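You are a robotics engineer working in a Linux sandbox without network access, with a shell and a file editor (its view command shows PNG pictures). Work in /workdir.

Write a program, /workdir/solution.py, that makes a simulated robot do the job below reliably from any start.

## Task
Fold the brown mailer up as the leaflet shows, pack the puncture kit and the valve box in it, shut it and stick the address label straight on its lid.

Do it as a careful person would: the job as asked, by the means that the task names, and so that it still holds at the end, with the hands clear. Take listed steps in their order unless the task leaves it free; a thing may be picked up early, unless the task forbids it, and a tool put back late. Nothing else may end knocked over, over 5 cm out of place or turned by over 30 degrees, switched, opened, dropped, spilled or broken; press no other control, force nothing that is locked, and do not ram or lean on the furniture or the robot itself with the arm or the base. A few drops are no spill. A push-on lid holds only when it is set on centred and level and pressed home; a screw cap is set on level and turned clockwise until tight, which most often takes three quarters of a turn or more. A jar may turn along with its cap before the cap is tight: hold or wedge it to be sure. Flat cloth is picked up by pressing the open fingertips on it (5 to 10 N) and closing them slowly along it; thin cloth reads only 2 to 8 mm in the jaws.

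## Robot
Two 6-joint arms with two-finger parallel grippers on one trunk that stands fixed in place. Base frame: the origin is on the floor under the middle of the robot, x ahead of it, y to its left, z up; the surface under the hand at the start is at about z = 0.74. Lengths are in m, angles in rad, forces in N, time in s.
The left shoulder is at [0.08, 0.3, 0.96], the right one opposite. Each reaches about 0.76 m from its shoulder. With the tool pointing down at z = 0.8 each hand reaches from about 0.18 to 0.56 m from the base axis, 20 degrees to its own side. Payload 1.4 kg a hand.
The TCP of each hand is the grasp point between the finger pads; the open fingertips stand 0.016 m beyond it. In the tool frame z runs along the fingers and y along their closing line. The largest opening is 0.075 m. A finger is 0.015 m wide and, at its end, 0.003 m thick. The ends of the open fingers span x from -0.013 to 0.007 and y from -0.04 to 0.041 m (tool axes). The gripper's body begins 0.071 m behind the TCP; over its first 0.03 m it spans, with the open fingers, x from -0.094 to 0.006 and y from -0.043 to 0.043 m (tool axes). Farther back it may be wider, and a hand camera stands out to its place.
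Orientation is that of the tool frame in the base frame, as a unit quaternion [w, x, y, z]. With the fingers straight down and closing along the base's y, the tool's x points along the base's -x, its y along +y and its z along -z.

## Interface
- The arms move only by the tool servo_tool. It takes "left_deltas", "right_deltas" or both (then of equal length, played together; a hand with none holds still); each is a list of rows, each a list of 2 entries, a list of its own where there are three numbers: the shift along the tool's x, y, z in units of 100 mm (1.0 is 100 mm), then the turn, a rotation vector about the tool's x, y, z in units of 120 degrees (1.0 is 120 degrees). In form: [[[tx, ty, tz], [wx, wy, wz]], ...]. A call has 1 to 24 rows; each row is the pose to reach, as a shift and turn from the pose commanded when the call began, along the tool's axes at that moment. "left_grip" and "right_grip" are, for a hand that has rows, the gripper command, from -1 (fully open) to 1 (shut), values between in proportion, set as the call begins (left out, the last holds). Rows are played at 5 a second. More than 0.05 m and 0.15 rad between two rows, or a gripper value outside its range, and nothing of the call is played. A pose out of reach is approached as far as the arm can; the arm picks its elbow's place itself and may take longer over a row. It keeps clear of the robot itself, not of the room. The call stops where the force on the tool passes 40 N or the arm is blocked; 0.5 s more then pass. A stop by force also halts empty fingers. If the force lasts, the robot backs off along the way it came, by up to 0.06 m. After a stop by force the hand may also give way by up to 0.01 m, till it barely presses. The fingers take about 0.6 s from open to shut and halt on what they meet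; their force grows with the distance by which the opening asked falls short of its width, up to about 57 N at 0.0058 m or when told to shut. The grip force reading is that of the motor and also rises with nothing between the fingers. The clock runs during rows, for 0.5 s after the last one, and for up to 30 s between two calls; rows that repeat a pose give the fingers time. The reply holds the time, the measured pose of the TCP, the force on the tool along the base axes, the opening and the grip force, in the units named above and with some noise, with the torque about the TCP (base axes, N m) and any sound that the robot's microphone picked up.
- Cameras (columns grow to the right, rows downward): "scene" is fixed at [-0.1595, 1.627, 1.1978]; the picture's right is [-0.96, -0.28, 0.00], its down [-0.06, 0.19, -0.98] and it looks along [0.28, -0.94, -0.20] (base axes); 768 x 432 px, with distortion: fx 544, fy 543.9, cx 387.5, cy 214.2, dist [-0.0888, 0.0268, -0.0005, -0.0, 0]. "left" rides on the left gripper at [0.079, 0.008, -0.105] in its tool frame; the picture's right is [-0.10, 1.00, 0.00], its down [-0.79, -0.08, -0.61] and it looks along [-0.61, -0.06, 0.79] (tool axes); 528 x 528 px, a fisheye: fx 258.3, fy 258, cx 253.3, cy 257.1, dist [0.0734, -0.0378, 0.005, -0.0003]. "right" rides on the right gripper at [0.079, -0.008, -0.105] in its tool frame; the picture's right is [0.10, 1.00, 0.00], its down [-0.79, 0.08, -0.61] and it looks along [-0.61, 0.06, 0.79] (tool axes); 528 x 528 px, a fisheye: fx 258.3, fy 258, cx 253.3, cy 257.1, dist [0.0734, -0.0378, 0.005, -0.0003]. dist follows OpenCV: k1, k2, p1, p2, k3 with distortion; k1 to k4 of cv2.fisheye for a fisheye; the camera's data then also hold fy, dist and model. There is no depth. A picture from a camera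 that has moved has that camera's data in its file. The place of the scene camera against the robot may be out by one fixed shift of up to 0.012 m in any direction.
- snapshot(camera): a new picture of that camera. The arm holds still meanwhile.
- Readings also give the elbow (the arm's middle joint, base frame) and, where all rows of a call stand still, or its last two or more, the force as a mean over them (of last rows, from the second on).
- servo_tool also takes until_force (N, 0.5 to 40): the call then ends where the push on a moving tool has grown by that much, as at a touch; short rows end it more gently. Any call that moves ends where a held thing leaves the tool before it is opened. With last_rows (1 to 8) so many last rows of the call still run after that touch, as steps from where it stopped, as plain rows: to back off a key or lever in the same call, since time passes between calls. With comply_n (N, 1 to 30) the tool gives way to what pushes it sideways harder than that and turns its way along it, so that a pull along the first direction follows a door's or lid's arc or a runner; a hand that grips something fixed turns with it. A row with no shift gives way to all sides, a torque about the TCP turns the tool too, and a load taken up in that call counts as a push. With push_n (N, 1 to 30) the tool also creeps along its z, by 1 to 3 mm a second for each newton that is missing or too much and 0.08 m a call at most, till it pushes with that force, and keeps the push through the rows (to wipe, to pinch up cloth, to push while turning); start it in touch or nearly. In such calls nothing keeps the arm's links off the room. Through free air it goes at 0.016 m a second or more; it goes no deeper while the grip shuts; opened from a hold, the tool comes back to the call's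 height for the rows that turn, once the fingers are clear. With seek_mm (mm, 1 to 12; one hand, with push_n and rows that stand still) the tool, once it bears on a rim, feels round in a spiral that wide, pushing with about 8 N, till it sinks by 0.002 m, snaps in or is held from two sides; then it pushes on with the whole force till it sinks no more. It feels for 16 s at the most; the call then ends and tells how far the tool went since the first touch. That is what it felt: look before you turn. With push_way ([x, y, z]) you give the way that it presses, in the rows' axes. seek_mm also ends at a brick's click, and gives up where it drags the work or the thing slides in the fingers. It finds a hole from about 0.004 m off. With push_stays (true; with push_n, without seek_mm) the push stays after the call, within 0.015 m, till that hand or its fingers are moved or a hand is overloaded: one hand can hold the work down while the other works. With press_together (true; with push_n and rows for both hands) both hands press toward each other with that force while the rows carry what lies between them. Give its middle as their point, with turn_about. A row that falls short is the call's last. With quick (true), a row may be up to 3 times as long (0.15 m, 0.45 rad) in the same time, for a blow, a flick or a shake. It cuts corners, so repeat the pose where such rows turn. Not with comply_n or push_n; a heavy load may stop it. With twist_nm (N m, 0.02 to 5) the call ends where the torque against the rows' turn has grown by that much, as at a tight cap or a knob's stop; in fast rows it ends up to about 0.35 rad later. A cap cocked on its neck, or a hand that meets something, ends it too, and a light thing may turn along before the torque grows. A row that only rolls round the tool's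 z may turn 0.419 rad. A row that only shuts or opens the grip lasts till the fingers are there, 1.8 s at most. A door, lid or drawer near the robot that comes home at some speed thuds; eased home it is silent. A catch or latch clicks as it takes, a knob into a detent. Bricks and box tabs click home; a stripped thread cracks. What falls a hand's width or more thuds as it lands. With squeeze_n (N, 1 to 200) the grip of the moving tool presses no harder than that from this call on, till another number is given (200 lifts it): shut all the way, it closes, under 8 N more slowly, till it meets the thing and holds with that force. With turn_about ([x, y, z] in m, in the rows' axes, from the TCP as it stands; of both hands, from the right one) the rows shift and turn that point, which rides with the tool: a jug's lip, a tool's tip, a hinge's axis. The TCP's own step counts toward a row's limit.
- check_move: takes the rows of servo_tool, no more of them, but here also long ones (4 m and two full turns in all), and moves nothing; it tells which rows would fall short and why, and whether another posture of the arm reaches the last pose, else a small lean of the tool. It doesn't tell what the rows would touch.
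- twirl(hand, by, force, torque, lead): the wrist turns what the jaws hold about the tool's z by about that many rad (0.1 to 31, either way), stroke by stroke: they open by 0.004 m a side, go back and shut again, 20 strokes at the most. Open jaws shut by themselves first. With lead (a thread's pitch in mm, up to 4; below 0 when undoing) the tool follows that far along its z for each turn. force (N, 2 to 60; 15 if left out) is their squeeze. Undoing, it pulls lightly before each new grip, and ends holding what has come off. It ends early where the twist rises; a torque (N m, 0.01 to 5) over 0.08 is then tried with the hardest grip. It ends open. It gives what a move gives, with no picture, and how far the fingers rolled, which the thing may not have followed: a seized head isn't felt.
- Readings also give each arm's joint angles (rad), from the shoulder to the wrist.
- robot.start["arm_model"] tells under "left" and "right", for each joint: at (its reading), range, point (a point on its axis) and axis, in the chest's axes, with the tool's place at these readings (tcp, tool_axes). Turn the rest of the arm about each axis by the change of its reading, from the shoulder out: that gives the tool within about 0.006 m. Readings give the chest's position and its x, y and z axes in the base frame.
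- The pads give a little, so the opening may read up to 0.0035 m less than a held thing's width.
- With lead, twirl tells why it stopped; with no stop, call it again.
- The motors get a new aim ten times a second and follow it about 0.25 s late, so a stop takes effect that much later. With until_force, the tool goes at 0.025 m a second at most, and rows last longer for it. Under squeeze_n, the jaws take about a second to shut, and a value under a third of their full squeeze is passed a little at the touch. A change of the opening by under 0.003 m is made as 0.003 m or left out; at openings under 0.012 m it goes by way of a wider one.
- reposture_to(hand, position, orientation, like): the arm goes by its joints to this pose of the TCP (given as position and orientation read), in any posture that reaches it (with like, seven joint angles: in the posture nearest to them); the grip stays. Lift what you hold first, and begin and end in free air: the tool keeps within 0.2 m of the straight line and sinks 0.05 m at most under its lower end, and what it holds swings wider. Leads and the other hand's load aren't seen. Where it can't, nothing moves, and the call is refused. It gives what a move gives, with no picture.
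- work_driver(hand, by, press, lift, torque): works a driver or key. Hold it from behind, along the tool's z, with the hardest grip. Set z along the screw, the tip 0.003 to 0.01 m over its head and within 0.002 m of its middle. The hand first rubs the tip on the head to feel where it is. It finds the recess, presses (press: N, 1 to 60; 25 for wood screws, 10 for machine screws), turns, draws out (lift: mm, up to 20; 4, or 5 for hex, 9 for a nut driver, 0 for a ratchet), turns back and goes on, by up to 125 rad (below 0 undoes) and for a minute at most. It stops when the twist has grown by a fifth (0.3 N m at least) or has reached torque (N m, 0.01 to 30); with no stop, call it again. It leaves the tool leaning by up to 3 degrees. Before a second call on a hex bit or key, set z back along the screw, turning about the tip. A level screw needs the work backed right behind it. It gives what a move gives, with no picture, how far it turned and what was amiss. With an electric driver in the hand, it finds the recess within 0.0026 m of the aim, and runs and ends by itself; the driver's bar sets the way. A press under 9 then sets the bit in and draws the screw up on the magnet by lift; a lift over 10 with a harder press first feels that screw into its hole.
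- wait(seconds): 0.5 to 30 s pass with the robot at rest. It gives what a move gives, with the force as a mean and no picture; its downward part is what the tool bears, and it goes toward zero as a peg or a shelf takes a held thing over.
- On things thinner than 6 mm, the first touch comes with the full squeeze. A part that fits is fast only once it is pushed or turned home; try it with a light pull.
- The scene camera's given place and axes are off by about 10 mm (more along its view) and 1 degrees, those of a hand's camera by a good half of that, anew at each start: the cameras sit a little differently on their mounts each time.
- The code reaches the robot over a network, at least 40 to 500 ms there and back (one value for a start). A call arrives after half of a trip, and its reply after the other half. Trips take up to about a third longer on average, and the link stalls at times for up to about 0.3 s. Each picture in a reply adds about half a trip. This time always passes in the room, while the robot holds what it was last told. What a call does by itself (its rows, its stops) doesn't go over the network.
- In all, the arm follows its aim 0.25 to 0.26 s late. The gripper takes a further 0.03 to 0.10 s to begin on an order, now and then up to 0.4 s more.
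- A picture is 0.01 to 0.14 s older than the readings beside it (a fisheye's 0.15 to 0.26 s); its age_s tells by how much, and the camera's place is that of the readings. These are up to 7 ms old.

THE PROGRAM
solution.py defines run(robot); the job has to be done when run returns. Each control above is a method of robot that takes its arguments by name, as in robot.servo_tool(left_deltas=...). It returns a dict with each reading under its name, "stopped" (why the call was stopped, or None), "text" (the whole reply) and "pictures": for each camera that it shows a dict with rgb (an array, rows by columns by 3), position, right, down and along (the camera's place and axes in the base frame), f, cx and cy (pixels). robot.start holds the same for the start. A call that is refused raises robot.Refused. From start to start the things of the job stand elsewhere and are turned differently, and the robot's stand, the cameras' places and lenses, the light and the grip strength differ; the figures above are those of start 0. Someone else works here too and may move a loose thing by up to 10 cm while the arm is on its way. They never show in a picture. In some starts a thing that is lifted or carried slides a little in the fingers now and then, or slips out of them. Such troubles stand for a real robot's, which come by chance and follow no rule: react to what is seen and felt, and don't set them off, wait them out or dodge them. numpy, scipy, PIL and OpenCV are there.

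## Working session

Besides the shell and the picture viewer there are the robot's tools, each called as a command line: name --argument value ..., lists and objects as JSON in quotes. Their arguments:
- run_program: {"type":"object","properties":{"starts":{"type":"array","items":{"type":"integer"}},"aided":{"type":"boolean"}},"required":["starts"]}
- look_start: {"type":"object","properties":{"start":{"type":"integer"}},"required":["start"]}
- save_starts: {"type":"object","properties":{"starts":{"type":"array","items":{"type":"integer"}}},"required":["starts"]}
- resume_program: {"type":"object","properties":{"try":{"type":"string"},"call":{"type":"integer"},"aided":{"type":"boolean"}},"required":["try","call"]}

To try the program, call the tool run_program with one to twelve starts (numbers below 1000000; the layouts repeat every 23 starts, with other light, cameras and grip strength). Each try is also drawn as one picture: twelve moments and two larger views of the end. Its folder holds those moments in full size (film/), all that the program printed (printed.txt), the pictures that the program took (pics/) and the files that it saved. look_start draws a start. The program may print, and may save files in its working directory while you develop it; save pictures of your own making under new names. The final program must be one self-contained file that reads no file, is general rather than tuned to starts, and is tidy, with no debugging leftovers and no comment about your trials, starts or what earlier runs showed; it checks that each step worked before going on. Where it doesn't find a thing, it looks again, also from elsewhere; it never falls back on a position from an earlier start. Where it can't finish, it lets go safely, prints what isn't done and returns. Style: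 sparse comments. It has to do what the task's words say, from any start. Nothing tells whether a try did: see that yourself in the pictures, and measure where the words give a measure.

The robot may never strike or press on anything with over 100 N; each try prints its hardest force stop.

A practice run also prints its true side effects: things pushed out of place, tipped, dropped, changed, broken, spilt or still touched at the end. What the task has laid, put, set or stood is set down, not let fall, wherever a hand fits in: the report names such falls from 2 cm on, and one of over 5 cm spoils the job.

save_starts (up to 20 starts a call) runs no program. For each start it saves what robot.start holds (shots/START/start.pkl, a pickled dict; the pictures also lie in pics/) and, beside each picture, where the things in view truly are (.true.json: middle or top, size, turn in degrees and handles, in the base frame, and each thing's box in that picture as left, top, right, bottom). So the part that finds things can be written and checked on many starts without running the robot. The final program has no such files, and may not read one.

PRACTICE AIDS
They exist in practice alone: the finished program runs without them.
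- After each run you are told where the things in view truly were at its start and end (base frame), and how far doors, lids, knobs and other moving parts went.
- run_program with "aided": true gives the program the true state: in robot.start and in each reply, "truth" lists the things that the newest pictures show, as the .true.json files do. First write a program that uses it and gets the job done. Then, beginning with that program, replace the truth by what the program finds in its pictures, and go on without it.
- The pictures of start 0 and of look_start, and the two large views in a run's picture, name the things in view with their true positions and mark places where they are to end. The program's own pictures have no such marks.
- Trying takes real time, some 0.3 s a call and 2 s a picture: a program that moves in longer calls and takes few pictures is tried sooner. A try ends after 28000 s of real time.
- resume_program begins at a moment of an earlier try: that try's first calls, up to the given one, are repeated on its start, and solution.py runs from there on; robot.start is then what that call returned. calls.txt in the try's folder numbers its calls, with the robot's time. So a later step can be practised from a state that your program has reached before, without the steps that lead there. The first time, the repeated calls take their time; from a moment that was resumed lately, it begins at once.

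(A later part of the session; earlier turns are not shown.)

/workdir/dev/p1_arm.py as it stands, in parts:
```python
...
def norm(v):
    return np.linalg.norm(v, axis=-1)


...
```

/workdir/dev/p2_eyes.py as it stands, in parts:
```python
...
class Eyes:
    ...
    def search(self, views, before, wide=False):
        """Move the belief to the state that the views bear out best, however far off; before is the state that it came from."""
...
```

```bash
cd /workdir/dev; cat p7_job.py; cat p6_survey.py | sed -n 1,75p
```

```text
# ---------------------------------------------------------------- the job

# Hand poses (x, y, z, heading, pitch) from which the table is seen, as for the left hand.
TOURS = (((0.27, 0.34, 0.97, 0, 0), (0.33, 0.33, 1.03, 0, 15), (0.42, 0.2, 1.04, -20, 35), (0.36, 0.05, 1.0, -35, 20)),
         ((0.28, 0.46, 0.94, 30, 0), (0.43, 0.42, 0.96, 10, 15), (0.45, 0.12, 0.96, -30, 25), (0.3, 0.14, 0.95, -40, 0)))


class Hands:
    """Moves and looks in the mailer's frame."""

    def __init__(self, robot):
        self.body = Body(robot)
        self.eyes = Eyes(self.body)
        self.room = Room(self.body, self.eyes)

    @property
    def state(self):
        return self.eyes.x[:STATE].copy()

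    def look(self, arm, reaches=(12, 8, 5, 3, 3)):
        """Refine the belief by a picture, which is to show the mailer where it is believed."""
        view, before = self.room.set_off(self.eyes.view(arm)), self.state
        share = self.eyes.fit([view], reaches)
        report(self, share, [view])  # DEV
        if share < MATCH:
            belief = self.eyes.x.copy(), self.eyes.P.copy()
            self.eyes.search([view], before)
            share = self.eyes.fit([view], reaches[-3:])
            report(self, share, [view])  # DEV
            if share < MATCH + 0.15 or view.expected.sum() < 40:
                self.eyes.adopt(*belief)
            elif travel(before[:3], self.state[:3]) > 0.02:
                raise Moved("mailer")
        return view

    def follow(self, arm, keys, speed, grip=None, **options):
        path = [(*placed(key, self.state), key.push @ rz(-self.state[2])) for key in keys]
        self.body.play({arm: path}, speed, {arm: 1 - 2 * keys[0].gap / WIDE if grip is None else grip}, **options)

    def bear(self, arm, keys, speed=0.05, most=20):
        """Follow the keys against a resistance, pushing harder or softer than they say as it turns out to need."""
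        extra = 0
        for key in keys:
            force = np.clip(norm(key.push[0]) + extra, 0.01, most)
            self.follow(arm, [key._replace(push=key.push * force / norm(key.push[0]))], speed)
            extra = force + np.clip(0.8 * arm.shortfall(unit(arm.push[0])), -3, 3) - norm(key.push[0])
            log("    bear %.1f" % force)  # DEV

    def squeeze(self, arm, force, gap=0):
        self.body.play({arm: [(*arm.aim, arm.push)]}, grips={arm: 1 - 2 * gap * MM / WIDE}, rest=8, squeeze_n=force)

    def unclasp(self, arm, gap):
        arm.cargo = None
        self.body.play({arm: [(*arm.aim, arm.push)]}, grips={arm: 1 - 2 * gap * MM / WIDE}, rest=3, squeeze_n=200)

    def dwell(self, seconds):
        self.body.take(self.body.robot.wait(seconds=seconds))

    def approach(self, arm, key):
        """Bring the hand to a key in free air, and set it right by a look from there."""
        self.room.go(arm, *placed(key, self.state), key.gap)
        self.body.settle(arm)
        view = self.look(arm)
        self.follow(arm, [key], 0.03)
        self.body.settle(arm)
        return view

    def bring(self, arm, key, speed):
        """Take what the hand carries to a key over the mailer, even if that is moved meanwhile."""
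        for _ in range(3):
            self.room.go(arm, *placed(key, self.state), speed=speed)
            self.body.settle(arm)
            with suppress(Moved):
                return self.look(arm)
        raise Moved("mailer")

    def park(self, arm):
        if norm(arm.aim[0] - self.room.home(arm)[0]) > 0.02:
            self.room.go(arm, *self.room.home(arm))
        if arm.adrift:
            self.body.resync(arm)

    def leave(self, arm, by=20 * MM * UP):
        tip, R = arm.aim
        self.body.play({arm: [(tip, R), (tip + by, R)]}, 0.05)
        self.eyes.moved(2 * MM, 1)

    def tour(self, looks):
        views = []
        for arm in self.body.arms:
            self.park(self.room.other(arm))
            for x, y, z, heading, pitch in looks:
                pose = vec(x, y * arm.side, z), tool(heading * arm.side, pitch)
                if self.room.clearance(arm, inverse(arm.side, *pose), WIDE) > 0.03:
                    self.room.go(arm, *pose, WIDE, 0.2)
                    views.append(self.eyes.view(arm))
        return views

    def seek(self, name, find, views=()):
        """Find a thing in the views, or else in new ones."""
        found = find(views) if views else None
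        for looks in TOURS[bool(views):]:
            if found is None:
                found = find(self.tour(looks))
        if found is None:
            raise GiveUp(f"the {name} is nowhere to be seen")
        return found

    def lookout(self, arm, known):
        """The hand's pose from which a picture would add most to what is known, and what would then be known."""
        shape, view = self.eyes.shape, copy(self.eyes.lens[arm])
        middles = np.array([contour.mean(0) for contour in shape.contours])
        doubt = np.diag(self.eyes.P)[2:STATE - 1] + 1e-4
        target = (middles.mean(0) + doubt @ middles / doubt.sum()) / 2
        R = np.vstack([TILTS] * 3)
        tips = target - np.repeat((0.24, 0.3, 0.36), len(TILTS))[:, None] * R[..., 2] - R @ arm.mount[0]
        q = inverse(arm.side, tips, R)
        some = np.flatnonzero(leeway(q) > 0.1)
        options = [(-np.inf, self.room.home(arm), known)]
        for k in self.room.chance.permutation(some[self.room.clearance(arm, q[some], arm.gap) > 0.05])[:60]:
            view.p, view.R = tips[k] + R[k] @ arm.mount[0], R[k] @ arm.mount[1]
            then = known + self.eyes.telling(self.room.set_off(view, hide=False))
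            worth = np.linalg.slogdet(np.eye(STATE) + self.eyes.P[:STATE, :STATE] @ then)[1]
            options.append((worth - 0.4 * np.abs(q[k] - arm.q).max(), (tips[k], R[k]), then))
        return max(options, key=lambda option: option[0])[1:]

    def inspect(self, before):
        """Look the mailer over with both hands' cameras, from more places if need be; before is its state at the last time."""
        views, known = [], 0
        for attempt in range(3):
            for arm in sorted(self.body.arms, key=lambda arm: -norm(arm.aim[0] - self.room.home(arm)[0])):
                pose, known = self.lookout(arm, known)
                self.room.go(arm, *pose, speed=0.18)
                views.append(self.room.set_off(self.eyes.view(arm)))
            share = self.eyes.recognise(views, before, wide=attempt > 0)
            sync(self, before, share)  # DEV
            if share > 0.7 - 0.07 * attempt:
                self.eyes.former = None
                return views
        raise GiveUp("the mailer doesn't look as it should")


class Job(Hands):
    def __init__(self, robot):
        super().__init__(robot)
        self.label, self.stuck, self.packed = None, None, {}
        self.tries, self.done, self.angles = Counter(), set(), {}
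        self.goal, self.shifts = None, 0

    def find_mailer(self, views):
        for pose in blank_poses(views):
            self.eyes.moved(0.02, 5, pose)
            share = self.eyes.fit(views, (30, 22, 16, 10, 6, 4, 3))
            report(self, share)  # DEV
            if share > MATCH:
                return pose

    def survey(self):
        views = self.tour(TOURS[0])
        self.seek("mailer", self.find_mailer, views)
        self.room.table, leaflet = find_table(views, self.eyes.shape)
        if leaflet:
            self.room.blocks["leaflet"] = leaflet
        self.locate("label", views)
        for name in BOXES:
            self.locate(name, views)

    def locate(self, name, views=()):
        if name == "label":
            self.label = label = self.seek(name, partial(find_label, table=self.room.table), views)
            self.room.blocks["feeder"] = Block(*label.centre[:2] + 0.016 * rz(label.yaw)[:2, 1], label.yaw, (0.125, 0.148, 0.08))
        else:
            self.room.blocks[name] = self.seek(name, partial(find_box, name=name, table=self.room.table), views)

    def calibrate(self):
        """Look at the flat blank from close by, with the hands turned this way and that."""
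        for arm in self.body.arms[::-1]:
            self.park(self.room.other(arm))
            side, middle = vec(1, arm.side, 1), self.eyes.shape.at("base", 0, 40)
            for offset, turn in (((0.05, 0.08, 0.1), (-70, 15, 0)), ((0, 0.05, 0.09), (20, 20, -20)), ((0, 0.02, 0.05), (-40, 20, 0))):
                R = tool(*turn * vec(arm.side, 1, arm.side))
                tips = np.linspace(middle + side * offset, side * (0.4, 0.2, TABLE + offset[2]), 20)
                q = inverse(arm.side, tips, np.array([R] * 20))
                fine = (leeway(q) > 0.1) & (self.room.clearance(arm, q, 0.0) > 0.02)
                if fine.any():
                    self.room.go(arm, tips[fine.argmax()], R, 0.0)
                    self.look(arm, (20, 14, 8, 5, 3, 3))

    def put_aside(self, name, floor, way):
        """Set a box down where it is farthest out of the way, and easy to take up later."""
        block, others = self.room.blocks[name], self.room.without(name).blocks.values()
        spots = []
        for x, y in product(np.arange(0.28, 0.58, 0.025), np.arange(0.3, 0.54, 0.025)):
            spot = Block(x, y, np.arctan2(y - 0.3, x), 2 * block.half)
            outline = spot.outline()
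            ease = min(floor.distance(way, outline).min() - 0.02, self.room.on_table(outline).min() - 0.01,
                       *[other.distance(outline).min() - 0.02 for other in others])
            cost = 0.03 * max(0.48 - y, 0) + 0.06 * max(abs(x - 0.42) - 0.06, 0) + 0.5 * max(0.015 - ease, 0)
            if ease > 0:
                spots.append(Move.spot(self.state, *spot.pose, cost))
        spots.sort(key=lambda spot: spot[2])
        plan = Move(self.state, name, block, spots[:16], Move.LIFT, (-15, 0, 15, 30)).best(self.room, self.state) if spots else None
        log("PLAN aside", name, len(spots), plan and (plan.score * 1e3, plan.way and plan.way[1:]))  # DEV
        if not plan or plan.score < 0:
            return False
        plan.step.perform(self, *plan[2:])
        return True

    def shift(self, way):
        """Take the mailer as far along the way as one grip allows."""
        kind = Carry if self.eyes.angle("front") > 60 > self.eyes.angle("lid") else Slide
        options = []
        for share in (1, 0.7, 0.5, 0.35, 0.2):
            options.append(kind(self.room, self.state, way[:max(int(share * len(way)), 2)]))
            if options[-1].score > 0.014:
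                break
        best = max(options, key=lambda option: option.score + 0.01 * travel(way[0], option.poses[-1]))
        log("PLAN", kind.__name__, "%.1f" % (best.score * 1e3), way[0] * (1e3, 1e3, deg(1)), best.poses[-1] * (1e3, 1e3, deg(1)), len(best.poses), len(way))  # DEV
        if best.score > 0:
            best.do(self)
        return best.score > 0

    def make_room(self, steps):
        """Shift the mailer, or a box that is in its way, if that gives the steps room that they lack."""
        self.shifts += 1
        if self.shifts > 8 or lack_of_room(steps, self.room, self.state, 4 * MM) <= (0 if self.goal is None else 3 * MM):
            return False
        floor = Floor(self.room.without(*BOXES), self.state)
        self.goal = floor.place_for(steps) if self.goal is None else self.goal
        way = floor.way_to(self.goal) if travel(floor.start, self.goal) > 0.008 else floor.start[None]
        room = {name: floor.distance(way, self.room.blocks[name].outline()).min() for name in BOXES if name not in self.packed}
        nearest = min(room, key=room.get, default=None)
        if nearest and (room[nearest] < 0.02 and len(way) > 1 or room[nearest] < 0.07 and
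                        lack_of_room(steps, self.room, way[-1]) > max(lack_of_room(steps, floor.room, way[-1]), 0) + 3 * MM):
            return self.put_aside(nearest, floor, way)
        return len(way) > 1 and self.shift(way)

    def perform(self, step):
        plan, self.goal, self.shifts = step.best(self.room, self.state), None, 0
        step = plan.step
        self.tries[type(step), step.name] += 1
        log("PLAN", type(step).__name__, step.name, "%.1f" % (plan.score * 1e3), plan.arm and plan.arm.name, describe(plan))  # DEV
        if self.tries[type(step), step.name] > 5 or plan.score < -5 * MM:
            raise GiveUp(f"the step '{type(step).__name__.lower()} {step.name}' doesn't come off")
        clicks = self.body.clicks
        try:
            step.perform(self, *plan[2:])
        except Snag:
            for name in step.after:
                self.eyes.loosen(name, 30)
            raise
        finally:
            if self.body.clicks > clicks and isinstance(step, (Roll, Seat)):
                self.eyes.fix("front", "back", *[name + step.name[-2:] for name in ("outer", "top", "inner", "front_ear", "back_ear")])
        self.done.add((type(step), step.name))
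        self.angles[type(step), step.name] = step.angle

    def overbend(self, kind, name, angle, rest, most):
        """How far to bend a crease so that it springs back to rest: further, if the last time left it a little short."""
        short = rest - self.eyes.angle(name)
        return min(self.angles.get((kind, name), angle) + ((kind, name) in self.done and 0 < short < 25) * min(short / 0.6, 12), most)

    def rolled(self, end):
        outer, top, inner = (self.eyes.angle(name + end) for name in ("outer", "top", "inner"))
        return outer > 78 and outer + top + inner > 250

    def fold_walls(self):
        state, angle, bend = self.state, self.eyes.angle, self.overbend
        if angle("back") < 24 or angle("front") < 7:
            prised = bent(state, front=max(10, angle("front")))
            tilted = bent(prised, back=max(35, angle("back")))
            return ([Prise(state, bend(Prise, "front", 28, 11, 45))] * int(angle("front") < 7)
                    + [Tilt(prised, bend(Tilt, "back", 82, 34, 90))] * int(angle("back") < 24)
                    + [Front(tilted, 140), Back(bent(tilted, front=82), 160)])
        if angle("front") < 70 and max(angle("front_ear_l"), angle("front_ear_r")) < 30:
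            return [Front(state, bend(Front, "front", 140, 80, 155))]
        if angle("back") < 89 - 3 * self.tries[Back, "back"] and max(angle("back_ear_l"), angle("back_ear_r")) < 30:
            return [Back(state, bend(Back, "back", 160, 92, 168))]
        for name in ("front_ear_l", "front_ear_r", "back_ear_l", "back_ear_r"):
            if angle(name) < 75:
                return [Ear(state, name, bend(Ear, name, 150, 88, 160))]

    def roll_sides(self):
        state = self.state
        for end, other in (("_r", "_l"), ("_l", "_r")):
            if not self.rolled(end):
                stood = self.tries[Pinch, "back_ear_l"] + self.tries[Pinch, "back_ear_r"]
                if self.eyes.angle("back") < 84 - 2 * stood and not self.rolled(other):
                    return [Either(*[Pinch([state], "back_ear" + e, [(s * 110, 82), (s * 118, 82)], wall="back") for s, e in ((1, "_r"), (-1, "_l"))])]
                return [Roll(state, end)]
            if (Seat, "top" + end) not in self.done:
                return [Seat(state, end)]
            if "top" + end not in self.eyes.fixed and self.tries[Roll, "inner" + end] < 4:
                return [Roll(state, end)]

    def pack_boxes(self):
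        for name in BOXES:
            if name not in self.packed:
                x = [place - np.sign(place) * 58 for place in self.packed.values()] + [29]
                return [Pack(self.state, name, self.room.blocks[name], np.clip(x[0], -36, 36))]

    def shut_lid(self):
        state, angle = self.state, self.eyes.angle
        if angle("lid") < 30:
            for name in ("wing_r", "wing_l"):
                if angle(name) < 91 - 2 * self.tries[Wing, name]:
                    return [Wing(state, name, self.overbend(Wing, name, 158, 95, 164))]
            if angle("tuck") < 35:
                return [Crease(state, 92)]
        if angle("lid") < 72:
            return [Shut(state), Label(bent(state, lid=90, tuck=90), self.label)]
        if (Dab, "lid") not in self.done or angle("lid") < 84 - 3 * self.tries[Dab, "lid"]:
            return [Dab(state, "lid", [(0, -45)], 10, 70)]

    def stick_label(self):
        if self.stuck is None:
            return [Label(self.state, self.label)]
        if (Dab, "label") not in self.done:
            x, y, yaw = self.stuck
            return [Dab(self.state, "label", [(x, y) + along * polar(deg(yaw) + 90) for along in (48, 29, 10, -10, -29, -48)], 8, 44)]

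    def next_steps(self):
        """The leaflet's next step by how the mailer lies now, followed by others that are to have room in the same place."""
        if self.eyes.angle("rock") > 8:
            return [Flatten(self.state)]
        sides_up = self.rolled("_r") or self.rolled("_l")
        return (not sides_up and self.fold_walls()) or self.roll_sides() or self.pack_boxes() or self.shut_lid() or self.stick_label()

    def take_stock(self, before):
        """See how the mailer and the boxes lie."""
        for name in NAMES[1:]:
            hidden = name in ("tuck", "wing_r", "wing_l") and self.eyes.angle("lid") > 80
            self.eyes.loosen(name, 0.5 if hidden else 6 if self.eyes.angle(name) > 5 else 2)
        views = self.inspect(before)
        for name in BOXES:
            if name not in self.packed:
                seen = find_box(views, name, self.room.table)
                if name not in self.room.blocks or seen and norm(seen.centre - self.room.blocks[name].centre) > 0.02:
                    self.locate(name, views)
                x, y, _ = rz(-self.state[2]) @ (self.room.blocks[name].centre - self.eyes.shape.t[0]) / MM
                if self.rolled("_r") and self.rolled("_l") and abs(x) < 55 and abs(y) < 40:
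                    self.packed[name] = x
                    del self.room.blocks[name]
        if self.tries[Label, "label"] and self.stuck is None:
            self.stuck = label_on_lid(views, self.state)

    def let_go(self):
        """Put back what the hands carry, open them where they are, and draw them back."""
        for arm in sorted(self.body.arms, key=lambda arm: not arm.adrift):
            if arm.cargo is not None and arm.gap > 0.02:
                tip, R = arm.taken
                self.room.go(arm, tip + 0.02 * UP, R)
                self.body.play({arm: [(tip, R, wrench(-2 * UP))]}, 0.03)
                self.unclasp(arm, 75)
            if norm(arm.aim[0] - self.room.home(arm)[0]) > 0.02:
                self.unclasp(arm, arm.gap / MM + 14 if arm.grip > 0.9 and arm.gap > MM or arm.cargo is not None else arm.gap / MM)
                if self.room.clearance(arm, inverse(arm.side, *arm.aim), arm.gap) < 0.01:
                    self.leave(arm, -0.035 * arm.aim[1][:, 2])
        for arm in self.body.arms:
            self.park(arm)

    def recover(self, snag):
        print("trying again:", type(snag).__name__.lower(), snag)
        log("SNAG", type(snag).__name__, snag)  # DEV
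        self.room.whim += 4 * MM * (not isinstance(snag, Moved))
        self.let_go()
        if isinstance(snag, Missing):
            self.room.blocks.pop(str(snag), None)
            self.locate(str(snag))

    def persist(self, action, snag=None):
        for _ in range(5):
            try:
                if snag:
                    self.recover(snag)
                return action()
            except Snag as another:
                snag = another
        raise GiveUp(f"the arms can't get on ({snag})")

    def advance(self):
        """Take one step on; False when none is left."""
        before, steps, snag = self.state, self.next_steps(), None
        if not steps:
            return False
        try:
            if not self.make_room(steps):
                self.perform(steps[0])
            self.room.whim = 0
        except Snag as trouble:
            snag = trouble
        self.persist(partial(self.take_stock, before), snag)
        return True

    def undone(self):
        parts = {"the mailer isn't folded": self.rolled("_r") and self.rolled("_l"),
                 **{f"the {name} isn't packed": name in self.packed for name in BOXES},
                 "the lid isn't shut": (Dab, "lid") in self.done and self.eyes.angle("lid") >= 72,
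                 "the label isn't stuck on straight": (Dab, "label") in self.done and abs(self.stuck[2]) < rad(5)}
        return [part for part, done in parts.items() if not done]


# ---------------------------------------------------------------- finding things

CELL = 0.004
MAP = np.stack(np.meshgrid(np.arange(0.1, 0.9, CELL), np.arange(-0.68, 0.68, CELL), [0.0], indexing="ij"), -1)[:, :, 0]
BOXES = {"puncture kit": ((0.095, 0.05, 0.016), 1), "valve box": ((0.085, 0.045, 0.016), -1)}
FEEDER = 0.075


def mosaic(views, images, z):
    """What the views' images show at the level z, cell by cell; masked where none does."""
    layers = []
    for view, image in zip(views, images):
        pixels = view.project(MAP + z * UP)
        layers.append(np.ma.array(view.sample(image, pixels), mask=~view.inside(pixels)))
    return np.ma.median(np.ma.stack(layers), 0)


def rectangle(width, depth, y=0.0):
    return vec((1, -1), (1, 1), (-1, 1), (-1, -1)) * (width / 2, depth / 2) + (0, y)


def stamp(outlines, yaw, size):
    """Outlines turned by yaw, as cells round the middle of a square."""
    cells = np.zeros((2 * size + 1,) * 2, np.uint8)
    for outline in outlines:
        cv2.fillConvexPoly(cells, np.int32(16 * ((outline @ rz(-yaw)[:2, :2])[:, ::-1] / CELL + size)), 1, shift=4)
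    return cells


def search(image, inner, outer, yaws, allowed=True):
    """For each yaw, best first: by how much the image is higher inside the inner outlines than in the rest of the outer, and where."""
    size, found = int(norm(np.vstack(outer)).max() / CELL) + 1, []
    for yaw in rad(yaws):
        inside = stamp(inner, yaw, size)
        ring = stamp(outer, yaw, size) & (1 - inside)
        score = cv2.filter2D(np.float32(image), -1, np.float32(inside / inside.sum() - ring / ring.sum()), borderType=cv2.BORDER_CONSTANT)
        k = np.unravel_index(np.where(allowed, score, -np.inf).argmax(), score.shape)
        found.append((score[k], np.r_[MAP[k][:2], yaw]))
    return sorted(found, key=lambda hit: -hit[0])


def blank_poses(views):
    """The likeliest poses of the flat blank."""
    wider = [outline + 0.03 * np.sign(outline - outline.mean(0)) for outline in OUTLINES]
    votes = [cv2.resize(view.votes, view.clear.shape) for view in views]
    poses = []
    for score, pose in search(mosaic(views, votes, TABLE).filled(0), OUTLINES, wider, np.arange(-180, 180, 5)):
        if all(travel(pose, other) > 0.06 for other in poses):
            log("  blank", score)  # DEV
            poses.append(pose)
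    return poses[:4]


def box_colour(view, name):
    return np.clip(BOXES[name][1] * view.red, 0, 0.35)


def find_box(views, name, table):
    """The box from the view that shows it best; glare may leave no more of its colour than an outline."""
    size, best = BOXES[name][0], (0, None)
    for view in views:
        colour = box_colour(view, name)
        pixels = np.argwhere(colour > 0.12)[:, ::-1]
        points = view.on_level(pixels, TABLE + size[2] / 2)
        keep = view.inside(pixels) & (table.distance(points) < 0.02)
        pixels, points, mask = pixels[keep], points[keep], np.zeros(colour.shape, np.uint8)
        mask[pixels[:, 1], pixels[:, 0]] = 1
        parts = cv2.connectedComponents(cv2.dilate(mask, np.ones((5, 5))))[1][pixels[:, 1], pixels[:, 0]]
        for part in np.flatnonzero(np.bincount(parts) > 40):
            centre, sides, angle = cv2.minAreaRect(np.float32(points[parts == part, :2]))
            if 0.7 * size[0] < max(sides) < 1.7 * size[0] and 0.6 * size[1] < min(sides) < 2 * size[1]:
                block = Block(*centre, rad(angle + 90 * (sides[1] > sides[0])), size)
                share = block.trace(view, colour, 0.05, (10, 6, 4, 3))
```

```bash
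cd /workdir/dev; sed -n 75,136p p6_survey.py; cat x_common.py e19.py build.sh; cat /workdir/tmp/ed.py; cat off.py; cat vw.py; cat lg.sh
```

```text
                share = block.trace(view, colour, 0.05, (10, 6, 4, 3))
                merit = (share - 0.5) / norm(block.centre - view.p) ** 2
                if merit > best[0]:
                    best = merit, block
    log("  box", name, best[0])  # DEV
    return best[1]


def find_label(views, table):
    glow = mosaic(views, [view.glow - np.median(view.glow) for view in views], TABLE + FEEDER).filled(0)
    score, pose = search(glow, [rectangle(0.076, 0.114)], [rectangle(0.116, 0.114, 0.026)], np.arange(-165, -14, 5),
                         table.distance(MAP + TABLE * UP) < 0.03)[0]
    log("  label", score)  # DEV
    return Block(*pose, (0.076, 0.114, 0), TABLE + FEEDER) if score > 0.45 else None


def label_on_lid(views, state):
    """The label's place (mm) and turn in the mailer's frame, if the views show it on the lid."""
    best = 0.5, None
    for view in views:
        label = Block(*state[:2] + Label.ACROSS * MM * polar(deg(state[2])), state[2], (0.076, 0.114, 0), TABLE + TOP * MM)
        share = label.trace(view, 1 - view.card, 0.3)
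        inner = view.project(label.outline(0.008))
        log("  on lid", share, rz(-state[2])[:2, :2] @ (label.centre[:2] - state[:2]) / MM, deg(label.yaw - state[2]))  # DEV
        if share > best[0] and np.median(view.sample(view.card, inner)) < 0.4:
            best = share, np.r_[rz(-state[2])[:2, :2] @ (label.centre[:2] - state[:2]) / MM, label.yaw - state[2]]
    return best[1]


def biggest(cells):
    _, parts, stats, _ = cv2.connectedComponentsWithStats(np.uint8(cells), connectivity=4)
    return (parts == 1 + stats[1:, cv2.CC_STAT_AREA].argmax()) if len(stats) > 1 else parts > 0


def find_table(views, shape):
    """The table, and the leaflet that stands on it."""
    apart_from = card_distance(shape, MAP + TABLE * UP)
    colour = [np.maximum(view.card / 4, np.abs(view.red) - 0.05) for view in views]
    grey = (mosaic(views, colour, TABLE).filled(1) < 0.04) & (MAP[..., 0] > 0.15)
    top = biggest(cv2.morphologyEx(np.uint8(grey), cv2.MORPH_OPEN, np.ones((9, 9))) | (apart_from < 0.012))
    points = MAP[top & grey]

    def bounds(yaw, points, share):
        return np.percentile((points @ rz(yaw))[:, :2], (share, 100 - share), 0)

    def block(yaw, low, high, height, floor):
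        return Block(*rz(yaw)[:2, :2] @ (low + high) / 2, yaw, (*high - low, height), floor)

    yaw = min(rad(np.arange(-30, 31)), key=lambda yaw: np.diff(bounds(yaw, points, 0.5), axis=0).prod())
    table = block(yaw, *bounds(yaw, points, 0.5), 0, TABLE)
    hidden = biggest(cv2.morphologyEx(np.uint8(~top & (table.distance(MAP + TABLE * UP) < MM)), cv2.MORPH_OPEN, np.ones((17, 17))))
    if not hidden.any():
        return table, None
    points = MAP[hidden]

    def foot_at(yaw):
        depth = points @ rz(yaw)[:, 0]
        return points[depth < depth.min() + 0.025]

    yaw = max(rad(np.arange(-40, 41, 2)), key=lambda yaw: len(foot_at(yaw)))
    low, high = bounds(yaw, foot_at(yaw), 0)
    return table, block(yaw, low, high + (0.15, 0), 0.28, TABLE)


RESUME = None
def tilt(R): return "b", np.round(-R[:, 2], 2).tolist(), "cam", np.round(R[:, 0], 2).tolist()
def describe(plan):
    def d(w):
        if w is None: return ""
        if isinstance(w, Key): return f"{np.round(w.tip.reshape(-1, 3)[0] * 1e3)} {hpl(w.R.reshape(-1, 3, 3)[0])}"
        if isinstance(w, tuple) and len(w) == 4 and isinstance(w[0], tuple): return str(w[1:])
        if isinstance(w, tuple) and len(w) == 2 and isinstance(w[0], Key): return " ".join("%d/%d/%d" % hpl(R) for R in w[0].R[::2])
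        if isinstance(w, np.ndarray): return str(hpl(w))
        if hasattr(w, "__dict__"): return str([v for k, v in vars(w).items() if np.isscalar(v)])
        return str([d(v) if hasattr(v, "__dict__") else v for v in w])
    return d(plan.way) + " seat " + d(plan.seat)
def hpl(R):
    h, l, p = Rotation.from_matrix(R @ DOWN.T).as_euler("ZXY", degrees=True); return round(h), round(-p), round(l)
def errors(job):
    x = job.eyes.x; t = true_pose() if "brown mailer" in TRUTH else x[:3]
    bad = {k: (round(job.eyes.angle(k)), round(TRUTH[k]["now"])) for k in NAMES[1:] if k in FRESH and abs(job.eyes.angle(k) - TRUTH[k]["now"]) > 2.5}
    return "off", (x[:2] - t[:2]) * 1e3, "%.1f" % deg(wrap(x[2] - t[2])), bad
def report(job, share, views=()):
    log("  fit %.2f" % share, [int(v.expected.sum()) for v in views], *errors(job))
def sync(job, before, share):
    if TRUTH: peek()
    log("  SEEN %.2f" % share, job.state[:3] * (1e3, 1e3, deg(1)), {k: round(job.eyes.angle(k)) for k, i in list(INDEX.items())[1:] if abs(job.eyes.angle(k) - deg(before[2 + i])) > 2}, *errors(job), "clicks", job.body.clicks)
    true = bent(job.state, **{k: TRUTH[k]["now"] for k in NAMES[1:] if k in TRUTH})
    pickle.dump(dict(sync=true, seen=job.state, before=before, truth=dict(TRUTH)), open("s_%04d.pkl" % CALLS[0], "wb"))
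def record(eyes, view, picture):
    if not CALLS[0]: return
    d = {k: v for k, v in vars(view).items() if k not in ("rgb", "arm", "clear", "backdrop")}
    pickle.dump(dict(view=d, side=view.arm.side, mount=view.arm.mount, png=cv2.imencode(".png", np.asarray(picture["rgb"]))[1], clear=np.packbits(view.clear),
                     x=eyes.x, P=eyes.P, truth=dict(TRUTH), fresh=list(FRESH), why=sys._getframe(2).f_code.co_name), open("v_%04d.pkl" % CALLS[0], "wb"))
def peek(camera="scene"):
    B.hear(B.robot.snapshot(camera=camera))
def mark(name):
    J.body.robot = None
    for v in E.lens.values(): v.rgb = None
    import sys, types
    m = sys.modules.setdefault(Job.__module__, types.ModuleType(Job.__module__))
    for k, v in list(globals().items()):
        if isinstance(v, type) and not hasattr(m, k): setattr(m, k, v)
    pickle.dump((CALLS[0], J, dict(TRUTH), dict(LASTT)), open(name + ".pkl", "wb"))
    J.body.robot = SPY
    log("MARK", name, CALLS[0])
def run(robot):
    global B, E, J, SPY
    SPY = Spy(robot)
    if RESUME:
        import base64, io
        class U(pickle.Unpickler):
            def find_class(s, m, n): return globals()[n] if n in globals() and not m.startswith("numpy") else super().find_class(m, n)
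        CALLS[0], J, t, l = U(io.BytesIO(base64.b64decode(RESUME))).load()
        TRUTH.update(t); LASTT.update(l); J.body.robot = SPY
    else:
        J = Job(SPY)
    B, E = J.body, J.eyes
    try: main()
    finally: pickle.dump(REC, open('rec.pkl', 'wb'))
def main():
    try:
        if not RESUME: J.persist(J.survey); J.persist(J.calibrate); mark("cal"); J.n = 0
        if not hasattr(J, "stuck"): J.stuck = None
        for _ in range(STOP):
            J.n = getattr(J, "n", 0) + 1
            if J.n > 70 or not J.advance(): break
            mark("m%d" % J.n)
        J.persist(J.let_go); print("done", J.n, J.undone(), J.stuck)
    except Exception as e:
        import traceback; log(traceback.format_exc()); print("FAILED", repr(e))


RESUME = None
#!/bin/bash
# build.sh main.py [run start mark]
cd /workdir/dev
cat p1_arm.py p0_dev.py p[2-9]_*.py x_common.py $1 > ../solution.py
if [ -n "$2" ]; then f=$(ls ../runs/$(printf %03d $2)_start$3/$4.pkl); echo "RESUME = '$(base64 -w0 $f)'" >> ../solution.py; echo $f; grep -h "MARK $4 " $(dirname $f)/log.txt; fi
echo "STOP = ${STOP:-99}" >> ../solution.py
python3 -c "import ast;ast.parse(open('../solution.py').read())"
import os; os.chdir('/workdir/dev')
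def sub(f,a,b,new):
    s=open(f).read(); assert s.count(a)==1,(f,a,s.count(a)); i=s.index(a); j=s.index(b,i) if b else len(s)
    open(f,'w').write(s[:i]+new+s[j:])
def rep(f,a,b,n=1):
    s=open(f).read(); assert s.count(a)==n,(f,a,s.count(a)); open(f,'w').write(s.replace(a,b))
# offline helpers: load solution as module with a fake robot
import pickle,sys,os,json,glob,time,types
os.chdir('/workdir/tmp')
S=types.ModuleType('S'); sys.modules['S']=S
exec(compile(open('/workdir/solution.py').read(),'solution.py','exec'),S.__dict__)
np=S.np
S.log=print
def truth(n):
    T={}
    for f in glob.glob(f'/workdir/shots/{n}/**/*.true.json',recursive=True):
        d=json.load(open(f))
        for t in (d if isinstance(d,list) else d['things']): T[t['name']]=t
    return T
def job(n,true=True):
    r=types.SimpleNamespace(start=pickle.load(open(f'/workdir/shots/{n}/start.pkl','rb')))
    J=S.Job(r); T=truth(n)
    if true:
        t=T['address label']; T['label feeder']=dict(centre=np.array(t['centre'])+S.rz(np.radians(t['yaw']))@[0,0.026,0],yaw=t['yaw'])
        t=T['brown mailer']; J.eyes.moved(0.003,1,(t['centre'][0],t['centre'][1],np.radians(t['yaw'])))
        for name,key,size in (("feeder","label feeder",(0.125,0.125,0.08)),("kit","puncture kit",(0.095,0.05,0.016)),("valves","valve box",(0.085,0.045,0.016))):
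            if key in T: J.room.blocks[name]=S.Block(*T[key]['centre'][:2],np.radians(T[key]['yaw']),size)
    return J,T
def why(J,arm,keys,st):
    q=S.inverse(arm.side,*S.placed(keys,st)); c=S.balls(arm.side,q,keys.gap)
    out={'lee':round(float(S.leeway(q).min()),2)}
    for n,d in [('shelf',S.SHELF.distance(c)-0.012),('table',np.where(np.arange(c.shape[-2])>=S.FINGERS,c[...,2]-S.TABLE,1))]+[(n,b.distance(c)) for n,b in J.room.blocks.items()]:
        d=d-S.RADII; i=np.unravel_index(d.argmin(),d.shape); 
        if d.min()<0.03: out[n]=(round(d.min()*1e3),tuple(map(int,i)))
    return out
def ckpt(run,name):
    import io
    class U(pickle.Unpickler):
        def find_class(s,m,n): return getattr(S,n) if hasattr(S,n) and not m.startswith('numpy') else super().find_class(m,n)
    c,J,T,l=U(open(glob.glob(f'/workdir/runs/{run:03d}_*/{name}.pkl')[0],'rb')).load()
    S.J,S.B,S.E=J,J.body,J.eyes; S.TRUTH.update(T)
    return J
def load(f):
    class U(pickle.Unpickler):
        def find_class(s,m,n): return getattr(S,n) if hasattr(S,n) and not m.startswith('numpy') else super().find_class(m,n)
    return U(open(f,'rb')).load()
def wake(v):
    v.rgb=v.rgb.astype(np.float32)
    if not hasattr(v,'clear'): v.clear=np.ones((528,528),np.uint8); v.blot(v.arms[0],v.arms[1]+0.0005)
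    return v
def survey(n):
    views,J,T=load(glob.glob(f'/workdir/runs/*_start{n}/survey.pkl')[-1])
    S.J,S.B,S.E=J,J.body,J.eyes; S.TRUTH.clear(); S.TRUTH.update(T)
    return [wake(v) for v in views],J,T
# recorded views
exec(open('/workdir/dev/off.py').read())
cv2=S.cv2
_J={}
def jobfor(d):
    if d not in _J:
        n=int(d.split('start')[-1].split('_')[0]); pics={}
        J=job(n%23,False)[0]; C=load(sorted(glob.glob(d+'/cal.pkl')+glob.glob(d+'/m*.pkl'),key=os.path.getmtime)[0])[1]; J.room.table=C.room.table; J.room.blocks={k:b for k,b in C.room.blocks.items() if k in('feeder','leaflet')}; _J[d]=J
    return _J[d]
def rec(f):
    d=pickle.load(open(f,'rb')); J=jobfor(os.path.dirname(f)); arm=J.body.arms[d['side']<0]; w=d['view']; raw=cv2.imdecode(d['png'],1)
    v=S.View(dict(position=w['p'],right=w['R'][:,0],down=w['R'][:,1],along=w['R'][:,2],f=w['f'][0],fy=w['f'][1],cx=w['c'][0],cy=w['c'][1],dist=w['k'],rgb=raw),w.get('white',J.eyes.lens[arm].white))
    for k in ('q','way','gap','load'): setattr(v,k,w[k])
    v.arm=arm; arm.mount=d['mount']; v.clear&=np.unpackbits(d['clear']).reshape(528,528)
    v.paint(v.clear, v.p + (S.PALM - arm.mount[0]) @ arm.mount[1] @ v.R.T); J.room.set_off(v)
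    v.d=d; v.J=J; v.n=int(f[-8:-4]); v.why=d['why']; v.file=f
    return v
def views(run,start,why=None,first=0,last=9999):
    fs=[f for f in sorted(glob.glob(f'/workdir/runs/{run:03d}_start{start}/v_*.pkl')) if first<=int(f[-8:-4])<=last]
    return [rec(f) for f in fs if why is None or pickle.load(open(f,'rb'))['why'] in why]
def sync_near(v,after=True):
    fs=sorted(glob.glob(os.path.dirname(v.file)+'/s_*.pkl')); fs=[f for f in fs if (int(f[-8:-4])>=v.n)==after]
    return pickle.load(open(fs[0 if after else -1],'rb')) if fs else None
def draw(v,state=None,im=None,scale=1):
    im=np.clip(v.rgb[...,::-1],0,255).astype(np.uint8) if im is None else im
    im=cv2.resize(im,None,fx=scale,fy=scale,interpolation=cv2.INTER_CUBIC)
    if state is not None:
        e=S.Shape(state).edges(v)
        for p,b in zip(e.pixels,e.plain): cv2.circle(im,(int(round((p[0]+.5)*scale-.5)),int(round((p[1]+.5)*scale-.5))),1,(0,255,0) if b else (255,64,0),-1)
    im=np.ascontiguousarray(im[::-1,::-1]); cv2.putText(im,f'{v.n}{v.arm.name[0]} {v.why}',(3,16),0,0.55,(0,255,255),2); return im
def votes(v):
    im=cv2.cvtColor(cv2.resize(np.uint8(127+120*v.votes),(528,528)),cv2.COLOR_GRAY2BGR); im[v.clear==0]=im[v.clear==0]//4+np.uint8(v.rgb[v.clear==0].clip(0,255)*[.7,.7,.7])[:,::-1]; im[v.clear==0,0]=120; return im
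def sheet(ims,cols=4,W=390,name='a'):
    ims=[cv2.resize(i,(W,W*i.shape[0]//i.shape[1]),interpolation=cv2.INTER_AREA) for i in ims]
    while len(ims)%cols: ims.append(ims[0]*0)
    cv2.imwrite(f'/workdir/tmp/{name}.png',np.vstack([np.hstack(ims[i:i+cols]) for i in range(0,len(ims),cols)]))
#!/bin/bash
# lg.sh [from-pattern] [max lines]
d=$(ls -d /workdir/runs/* | sort | tail -1); [ -n "$3" ] && d=$(ls -d /workdir/runs/$3*)
awk -v p="${1:-.}" '$0 ~ p {f=1} f' $d/log.txt | grep -v "^ *route\| snap [a-z]* $" | cut -c1-190 | sed 's/  */ /g' | head -${2:-80}
```

View /workdir/tmp/a.png

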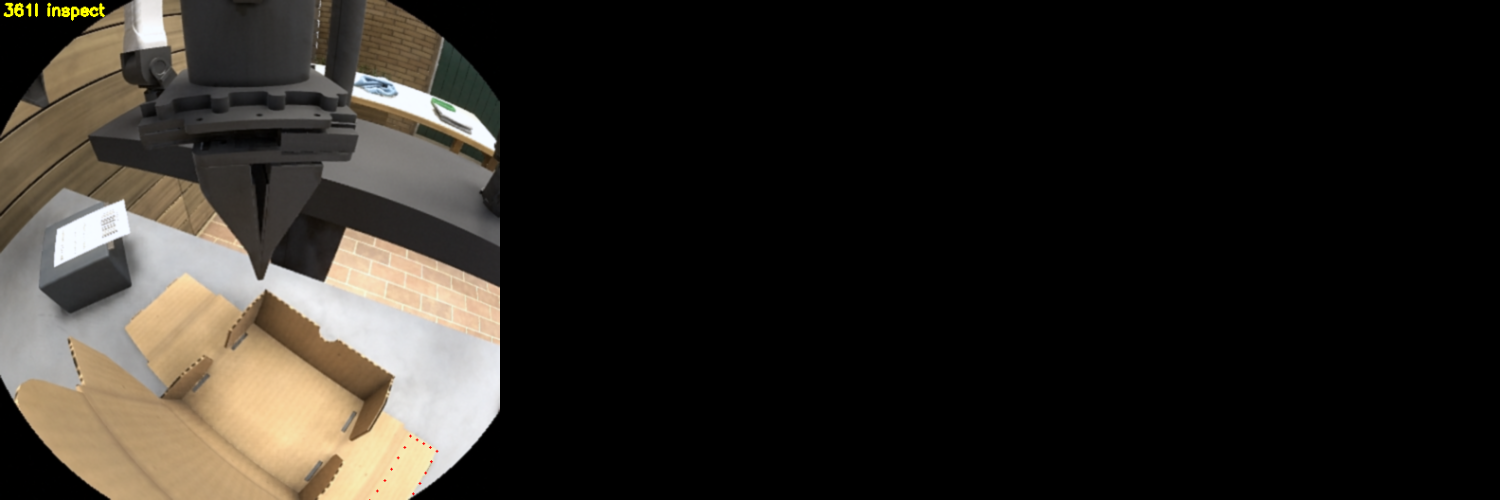

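```bash
cd /workdir/dev; grep -n "def red" -B32 -A22 p2_eyes.py; grep -n "def expect" -B22 -A32 p2_eyes.py
```

```text
4-
5-class View:
6-    """A hand camera's picture, with its fisheye model and pose."""
7-
8-    def __init__(self, picture, white=np.ones(3)):
9-        self.p = np.array(picture["position"], float)
10-        self.R = Rotation.from_matrix(np.array([picture[k] for k in ("right", "down", "along")]).T).as_matrix()
11-        self.f, self.c = vec(picture["f"], picture["fy"]), vec(picture["cx"], picture["cy"])
12-        self.k, self.white = np.array(picture["dist"], float), white
13-        self.rgb = cv2.GaussianBlur(np.asarray(picture["rgb"], np.float32), (0, 0), 0.7) / np.float32(white)
14-        self.clear = np.uint8(norm((np.indices(self.rgb.shape[:2])[::-1].transpose(1, 2, 0) - self.c) / self.f) < 1.13)
15-        self.backdrop = np.ones_like(self.clear)
16-
17-    @cached_property
18-    def light(self):
19-        return self.rgb.mean(2)
20-
21-    @cached_property
22-    def brown(self):
23-        return self.rgb[..., 0] - self.rgb[..., 2]
24-
25-    @cached_property
26-    def headroom(self):
27-        """How much redder than blue card would show there; glare leaves little."""
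28-        return np.clip(np.log((255 / self.white[0] + 8) / (self.rgb[..., 2] + 8)), 0.1, 0.45)
29-
30-    @cached_property
31-    def card(self):
32-        """About 1 on card and 0 on the table."""
33-        return np.clip(np.log((self.rgb[..., 0] + 8) / (self.rgb[..., 2] + 8)) / self.headroom, 0, 1)
34-
35-    @cached_property
36:    def red(self):
37-        """Above 0 on red, below 0 on green, about 0 on card and table."""
38-        return self.rgb @ np.float32([1, -2, 1]) / (self.light + 15)
39-
40-    @cached_property
41-    def glow(self):
42-        return np.log(self.light + 30)
43-
44-    @cached_property
45-    def votes(self):
46-        """At half size: how much each pixel speaks for or against the mailer's covering it."""
47-        vote = np.clip(4 * self.card - 2, -1, self.backdrop) * np.clip(8 * self.headroom - 0.8, 0, 1)
48-        return np.float32(vote * self.clear * (np.abs(self.red) < 0.4))[::2, ::2].copy()
49-
50-    def table_colour(self):
51-        pixels = self.project(vec(*product(np.arange(0.3, 0.65, 0.01), np.arange(-0.45, 0.45, 0.01), [TABLE])))
52-        colours = self.rgb[tuple(np.int32(pixels[self.inside(pixels)]).T[::-1])]
53-        colours = colours[(colours.min(1) > 60) & (colours.max(1) < 240)]
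54-        tint = colours[:, 0] / colours[:, 2]
55-        grey = np.median(colours[np.abs(tint - np.percentile(tint, 20, method="lower")) < 0.06], 0)
56-        return grey / grey.mean()
57-
58-    def stretch(self, angle):
325-    @property
326-    def shapes(self):
327-        """The shapes that the mailer may have, the likeliest first."""
328-        if self.former is None:
329-            return [self.shape]
330-        return [Shape(np.r_[self.x[:3], creases]) for creases in np.linspace(self.x[3:STATE], self.former[3:], 3)]
331-
332-    def cal_slice(self, arm):
333-        start = STATE + CAL * (arm.side < 0)
334-        return slice(start, start + CAL)
335-
336-    def adopt(self, x, P):
337-        self.x, self.P = x, P
338-        for arm in self.body.arms:
339-            self.body.rebase(arm, x[self.cal_slice(arm)].copy())
340-
341-    def doubt(self, k, sd, value=None):
342-        self.P[k, :] = self.P[:, k] = 0
343-        self.P[k, k] = sd ** 2
344-        if value is not None:
345-            self.x[k] = value
346-
347:    def expect(self, sd=8, **angles):
348-        if self.former is None:
349-            self.former = self.x[:STATE].copy()
350-        for name in angles.keys() - self.fixed:
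351-            self.doubt(2 + INDEX[name], rad(sd), None if angles[name] is None else rad(angles[name]))
352-
353-    def fix(self, *names):
354-        """These creases are locked at a right angle."""
355-        self.expect(0.3, **dict.fromkeys(names, 90))
356-        self.fixed.update(names)
357-
358-    def moved(self, shift=3 * MM, turn=2, pose=(None,) * 3):
359-        for k, sd in enumerate((shift, shift, rad(turn))):
360-            self.doubt(k, sd, pose[k])
361-
362-    def angle(self, name):
363-        return deg(self.x[2 + INDEX[name]])
364-
365-    def view(self, arm, cargo=False):
366-        """A new picture; what the hands carry is masked out unless that is to be seen."""
367-        picture = self.body.hear(self.body.robot.snapshot(camera=arm.name))["pictures"][arm.name]
368-        view = self.place(arm, View(picture, self.lens[arm].white))
369-        for holder in self.body.arms:
370-            if holder.cargo is not None and not cargo:
371-                view.paint(view.clear, holder.tip + 1.1 * holder.cargo @ holder.pose[1].T)
372-        record(self, view, picture)  # DEV
373-        return view
374-
375-    def place(self, arm, view):
376-        """Give a view its true pose, and mask what the arms hide."""
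377-        R = view.R @ arm.mount[1].T
378-        view.arm, view.way, view.gap, view.load = arm, arm.way.copy(), arm.gap, arm.load
379-        view.q = inverse(arm.side, view.p - R @ arm.mount[0], R)
```

```bash
cd /workdir; cat dev/p0_dev.py; grep -h -o "!!.*" runs/07[0-6]_*/log.txt | sed 's/[0-9][0-9.]*/N/g' | cut -c1-260 | sort | uniq -c | sort -rn | head -20
```

```text
# DEV-ONLY helpers
import pickle, time, sys
FRESH = []
np.set_printoptions(precision=1, suppress=True, linewidth=220)
LOG = open("log.txt", "w")
REC = []
TRUTH = {}
CALLS = [0]
def log(*a): print(*a, file=LOG, flush=True)
def trace(body, arms):
    r = body.reply
    sh = E.shape if "E" in globals() else None
    for arm in arms:
        p, R = arm.pose
        RM = rz(E.x[2])
        log(CALLS[0], arm.name[0], RM.T @ (p - [E.x[0], E.x[1], TABLE]) * 1e3, "e", RM.T @ (p - arm.aim[0]) * 1e3, "F", np.round(RM.T @ arm.force), "g %.1f/%.0f" % (arm.gap * 1e3, r[arm.name + "_grasp_force"]), ("w" + str(deg(RM.T @ rotvec(R @ arm.aim[1].T)))) if norm(rotvec(R @ arm.aim[1].T)) > 0.025 else "", angles(r) if arm is arms[-1] else "")
        REC.append((CALLS[0], arm.name, inverse(arm.side, *arm.command), arm.q.copy(), arm.way.copy(), arm.lead.copy(), arm.push.copy(), arm.force.copy()))
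    extra = [l for l in r["text"].split("\n") if not l.startswith(("time_s", "left_", "right_", "chest", "left joints", "stops so far", "right joints", "head pan"))]
    if extra or r["stopped"]: log("   !!", r["stopped"], extra)
TNAME = {"front wall": "front", "back wall": "back", "lid": "lid", "tuck flap": "tuck"}
for s_, e_ in (("right", "_r"), ("left", "_l")):
    for a_, b_ in (("front ear", "front_ear"), ("back ear", "back_ear"), ("outer wall", "outer"), ("wall top", "top"), ("inner wall", "inner"), ("lid wing", "wing")): TNAME[s_ + " " + a_] = b_ + e_
LASTT = {}
def angles(r):
    out = []
    for t in r.get("truth") or []:
        if t["name"][13:] in TNAME:
            k, v = TNAME[t["name"][13:]], round(t["now"])
            fine = k[:3] in ("top", "inn") and LASTT.get("top" + k[-2:], 0) > 60 and v > 60
            if fine: v = t["now"]
            if abs(LASTT.get(k, 0) - v) >= (0.25 if fine else 1): out.append(f"{k}={v}"); LASTT[k] = v
        elif t["name"] in ("brown mailer", "puncture kit", "valve box", "address label"):
            v = (round(t["centre"][0] * 1e3), round(t["centre"][1] * 1e3), round(t["centre"][2] * 1e3), round(t["yaw"]), t["tilt"])
            if LASTT.get(t["name"]) != v: out.append(f"{t['name'].split()[-1]}={v}"); LASTT[t["name"]] = v
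    return " ".join(out)
class Spy:
    def __init__(s, robot):
        s.robot = robot; s.start = robot.start; s.Refused = robot.Refused; s.note(robot.start)
    def note(s, r):
        FRESH.clear()
        for t in r.get("truth") or []:
            k = TNAME.get(t["name"][13:], t["name"]) if t["name"].startswith("brown") else t["name"]; TRUTH[k] = t; FRESH.append(k)
    def __getattr__(s, name):
        def call(**kw):
            r = getattr(s.robot, name)(**kw); CALLS[0] += 1; s.note(r)
            if name == "snapshot":
                log(CALLS[0], "snap", kw["camera"], angles(r))
            return r
        return call
def true_pose():
    t = TRUTH["brown mailer"]; return vec(t["centre"][0], t["centre"][1], rad(t["yaw"]))
      5 !! None ['heard: click, click']
      3 !! stopped in row N (right hand): the held thing left the tool; the commanded pose is now the measured one ['stopped in row N (right hand): the held thing left the tool; the commanded pose is now the measured one']
      3 !! None ['the right wrist leant on something, up to N N']
      2 !! None ['right hand out of reach, approached as far as the arm can: row N (row N: the arm would meet the other arm; short by N m and N rad)']
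      2 !! None ["right hand out of reach, approached as far as the arm can: row N (row N: the arm would meet the robot's body; short by N m and N rad)"]
      1 !! stopped in row N (right hand): the arm was blocked (forearm on something outside); the commanded pose is now the measured one ['the right forearm leant on something, up to N N', 'stopped in row N (right hand): the arm was blocked (forearm on something outsi
      1 !! stopped in row N (left hand): the held thing left the tool; the commanded pose is now the measured one ['heard: click, click', 'stopped in row N (left hand): the held thing left the tool; the commanded pose is now the measured one']
      1 !! stopped in row N (left hand): the force on the tool passed its limit at N N (the readings are from after the stop); the commanded pose is now the measured one ['stopped in row N (left hand): the force on the tool passed its limit at N N (the readings are fr
      1 !! None ['the right forearm leant on something, up to N N']
      1 !! None ['the left forearm leant on something, up to N N']
      1 !! None ["right hand out of reach, approached as far as the arm can: row N (row N: the arm would meet the robot's body; short by N m and N rad)", 'the right wrist leant on something, up to N N']
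      1 !! None ["left hand out of reach, approached as far as the arm can: row N (row N: the arm would meet the robot's body; short by N m and N rad)"]
```

```bash
cd /workdir/runs; for d in 075* 076*; do echo $d; ls -l --time-style=full-iso $d | grep -E "cal.pkl|m10.pkl|m20.pkl|m30.pkl|log.txt|printed|calls" | awk '{print $7, $9}' | cut -c1-8,19- | tr '\n' ' '; echo; done; cat 076_start3/printed.txt | tail -5; tail -3 076_start3/calls.txt; ls 076_start3 | grep -v "^[vsm].*pkl"; grep -c snap 076_start3/log.txt
```

```text
075_start5
00:00:00 calls.txt 23:18:12 log.txt 23:13:19 m30.pkl 23:18:12 printed.txt 
076_start0
23:30:41 cal.pkl 00:00:00 calls.txt 00:29:11 log.txt 23:43:31 m10.pkl 23:55:12 m20.pkl 00:11:01 m30.pkl 00:29:11 printed.txt 
076_start1
23:30:45 cal.pkl 00:00:00 calls.txt 23:46:26 log.txt 23:43:14 m10.pkl 23:46:26 printed.txt 
076_start3
23:30:39 cal.pkl 00:00:00 calls.txt 00:17:07 log.txt 23:42:15 m10.pkl 23:56:45 m20.pkl 00:12:05 m30.pkl 00:17:07 printed.txt 
076_start8
23:30:44 cal.pkl 00:00:00 calls.txt 00:18:32 log.txt 23:42:27 m10.pkl 23:59:33 m20.pkl 00:13:52 m30.pkl 00:18:32 printed.txt 
trying again: snag out of reach
trying again: snag refused: row 1 steps farther than a row can; nothing moved
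done 34 [] [17.6  3.6 -0. ]
884 2051.9 s servo_tool
885 2056.0 s servo_tool
886 2060.5 s servo_tool
cal.pkl
calls.txt
film
film.png
log.txt
pics
printed.txt
rec.pkl
solution.py
182
```

```bash
cd /workdir/runs; for s in 3 8 0; do awk '/PLAN Roll/{f=1} /SEEN/{f=0} f' 076_start$s/log.txt | grep -E "PLAN|^[0-9]+ [lr] " | python3 -c "
import sys,re,numpy as np
out=[];arm=None
for l in sys.stdin:
    if 'PLAN' in l:
        if out: print(' '.join(out))
        out=[l.split()[2]]; arm=l.split()[4][0]; continue
    if l.split()[1]==arm:
        e=np.array(re.search(r'e \[(.*?)\]',l)[1].split(),float); m=re.search(r'outer_.=(\d+)',l)
        out.append('%.0f'%np.linalg.norm(e)+('(%s)'%m[1] if m else ''))
print(' '.join(out))"; done
```

```text
inner_r 150 2 3 2 3 2 1 5 1(6) 2(17) 6(41) 3(57) 5(74) 3(90) 4 4 1(87) 7(89) 4 4 5 5(90) 3 3 2 2 3 4 4 4 3 2 2 8 7 3 3 3 4 2 141 1
inner_l 2 2 3 2 1 2 3(10) 1(21) 4(42) 3(61) 3(78) 3(90) 2 3 3 5(88) 4(89) 2 5 4(90) 3 4 3 3 4 6 11 7 2 3 1
inner_r 239 1 2 2 1 3 1 3(16) 5(39) 3(57) 16(65) 41(69) 13(91) 10 6 5(89) 4 9 9 8 9 4(90) 6 5 7 8 7 5 5 6 9 8 5 4 6 5 5 5 5 5 4 3 248 3
inner_l 2 3 2 2 2 3 1(6) 2(17) 1(34) 1(56) 4(75) 4(90) 3 3 5 3 3 4 3 3 4(89) 1(90) 2 2 3 6 10 7 2 2 1
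inner_r 3 223 3 1 1 3 7 3(7) 5(16) 9(40) 7(58) 18(64) 47 63(60) 70(36) 3(90) 3 3 7 9(89) 9 9 8(90) 7 7 9 15 11 3 2 6 307 3 3
inner_l 2 2 2 2 2 2(8) 2(17) 1(37) 2(57) 15(65) 41(68) 53(66) 20(90) 28(91) 34 46(90) 1 6(86) 6(50) 2
inner_l 74 1 2 1 2 2 5(61) 5(77) 7(90) 6 6 9 8 6 3 1 1 3 4 2 3 1 4 5 10 7 2 1 65 2
```

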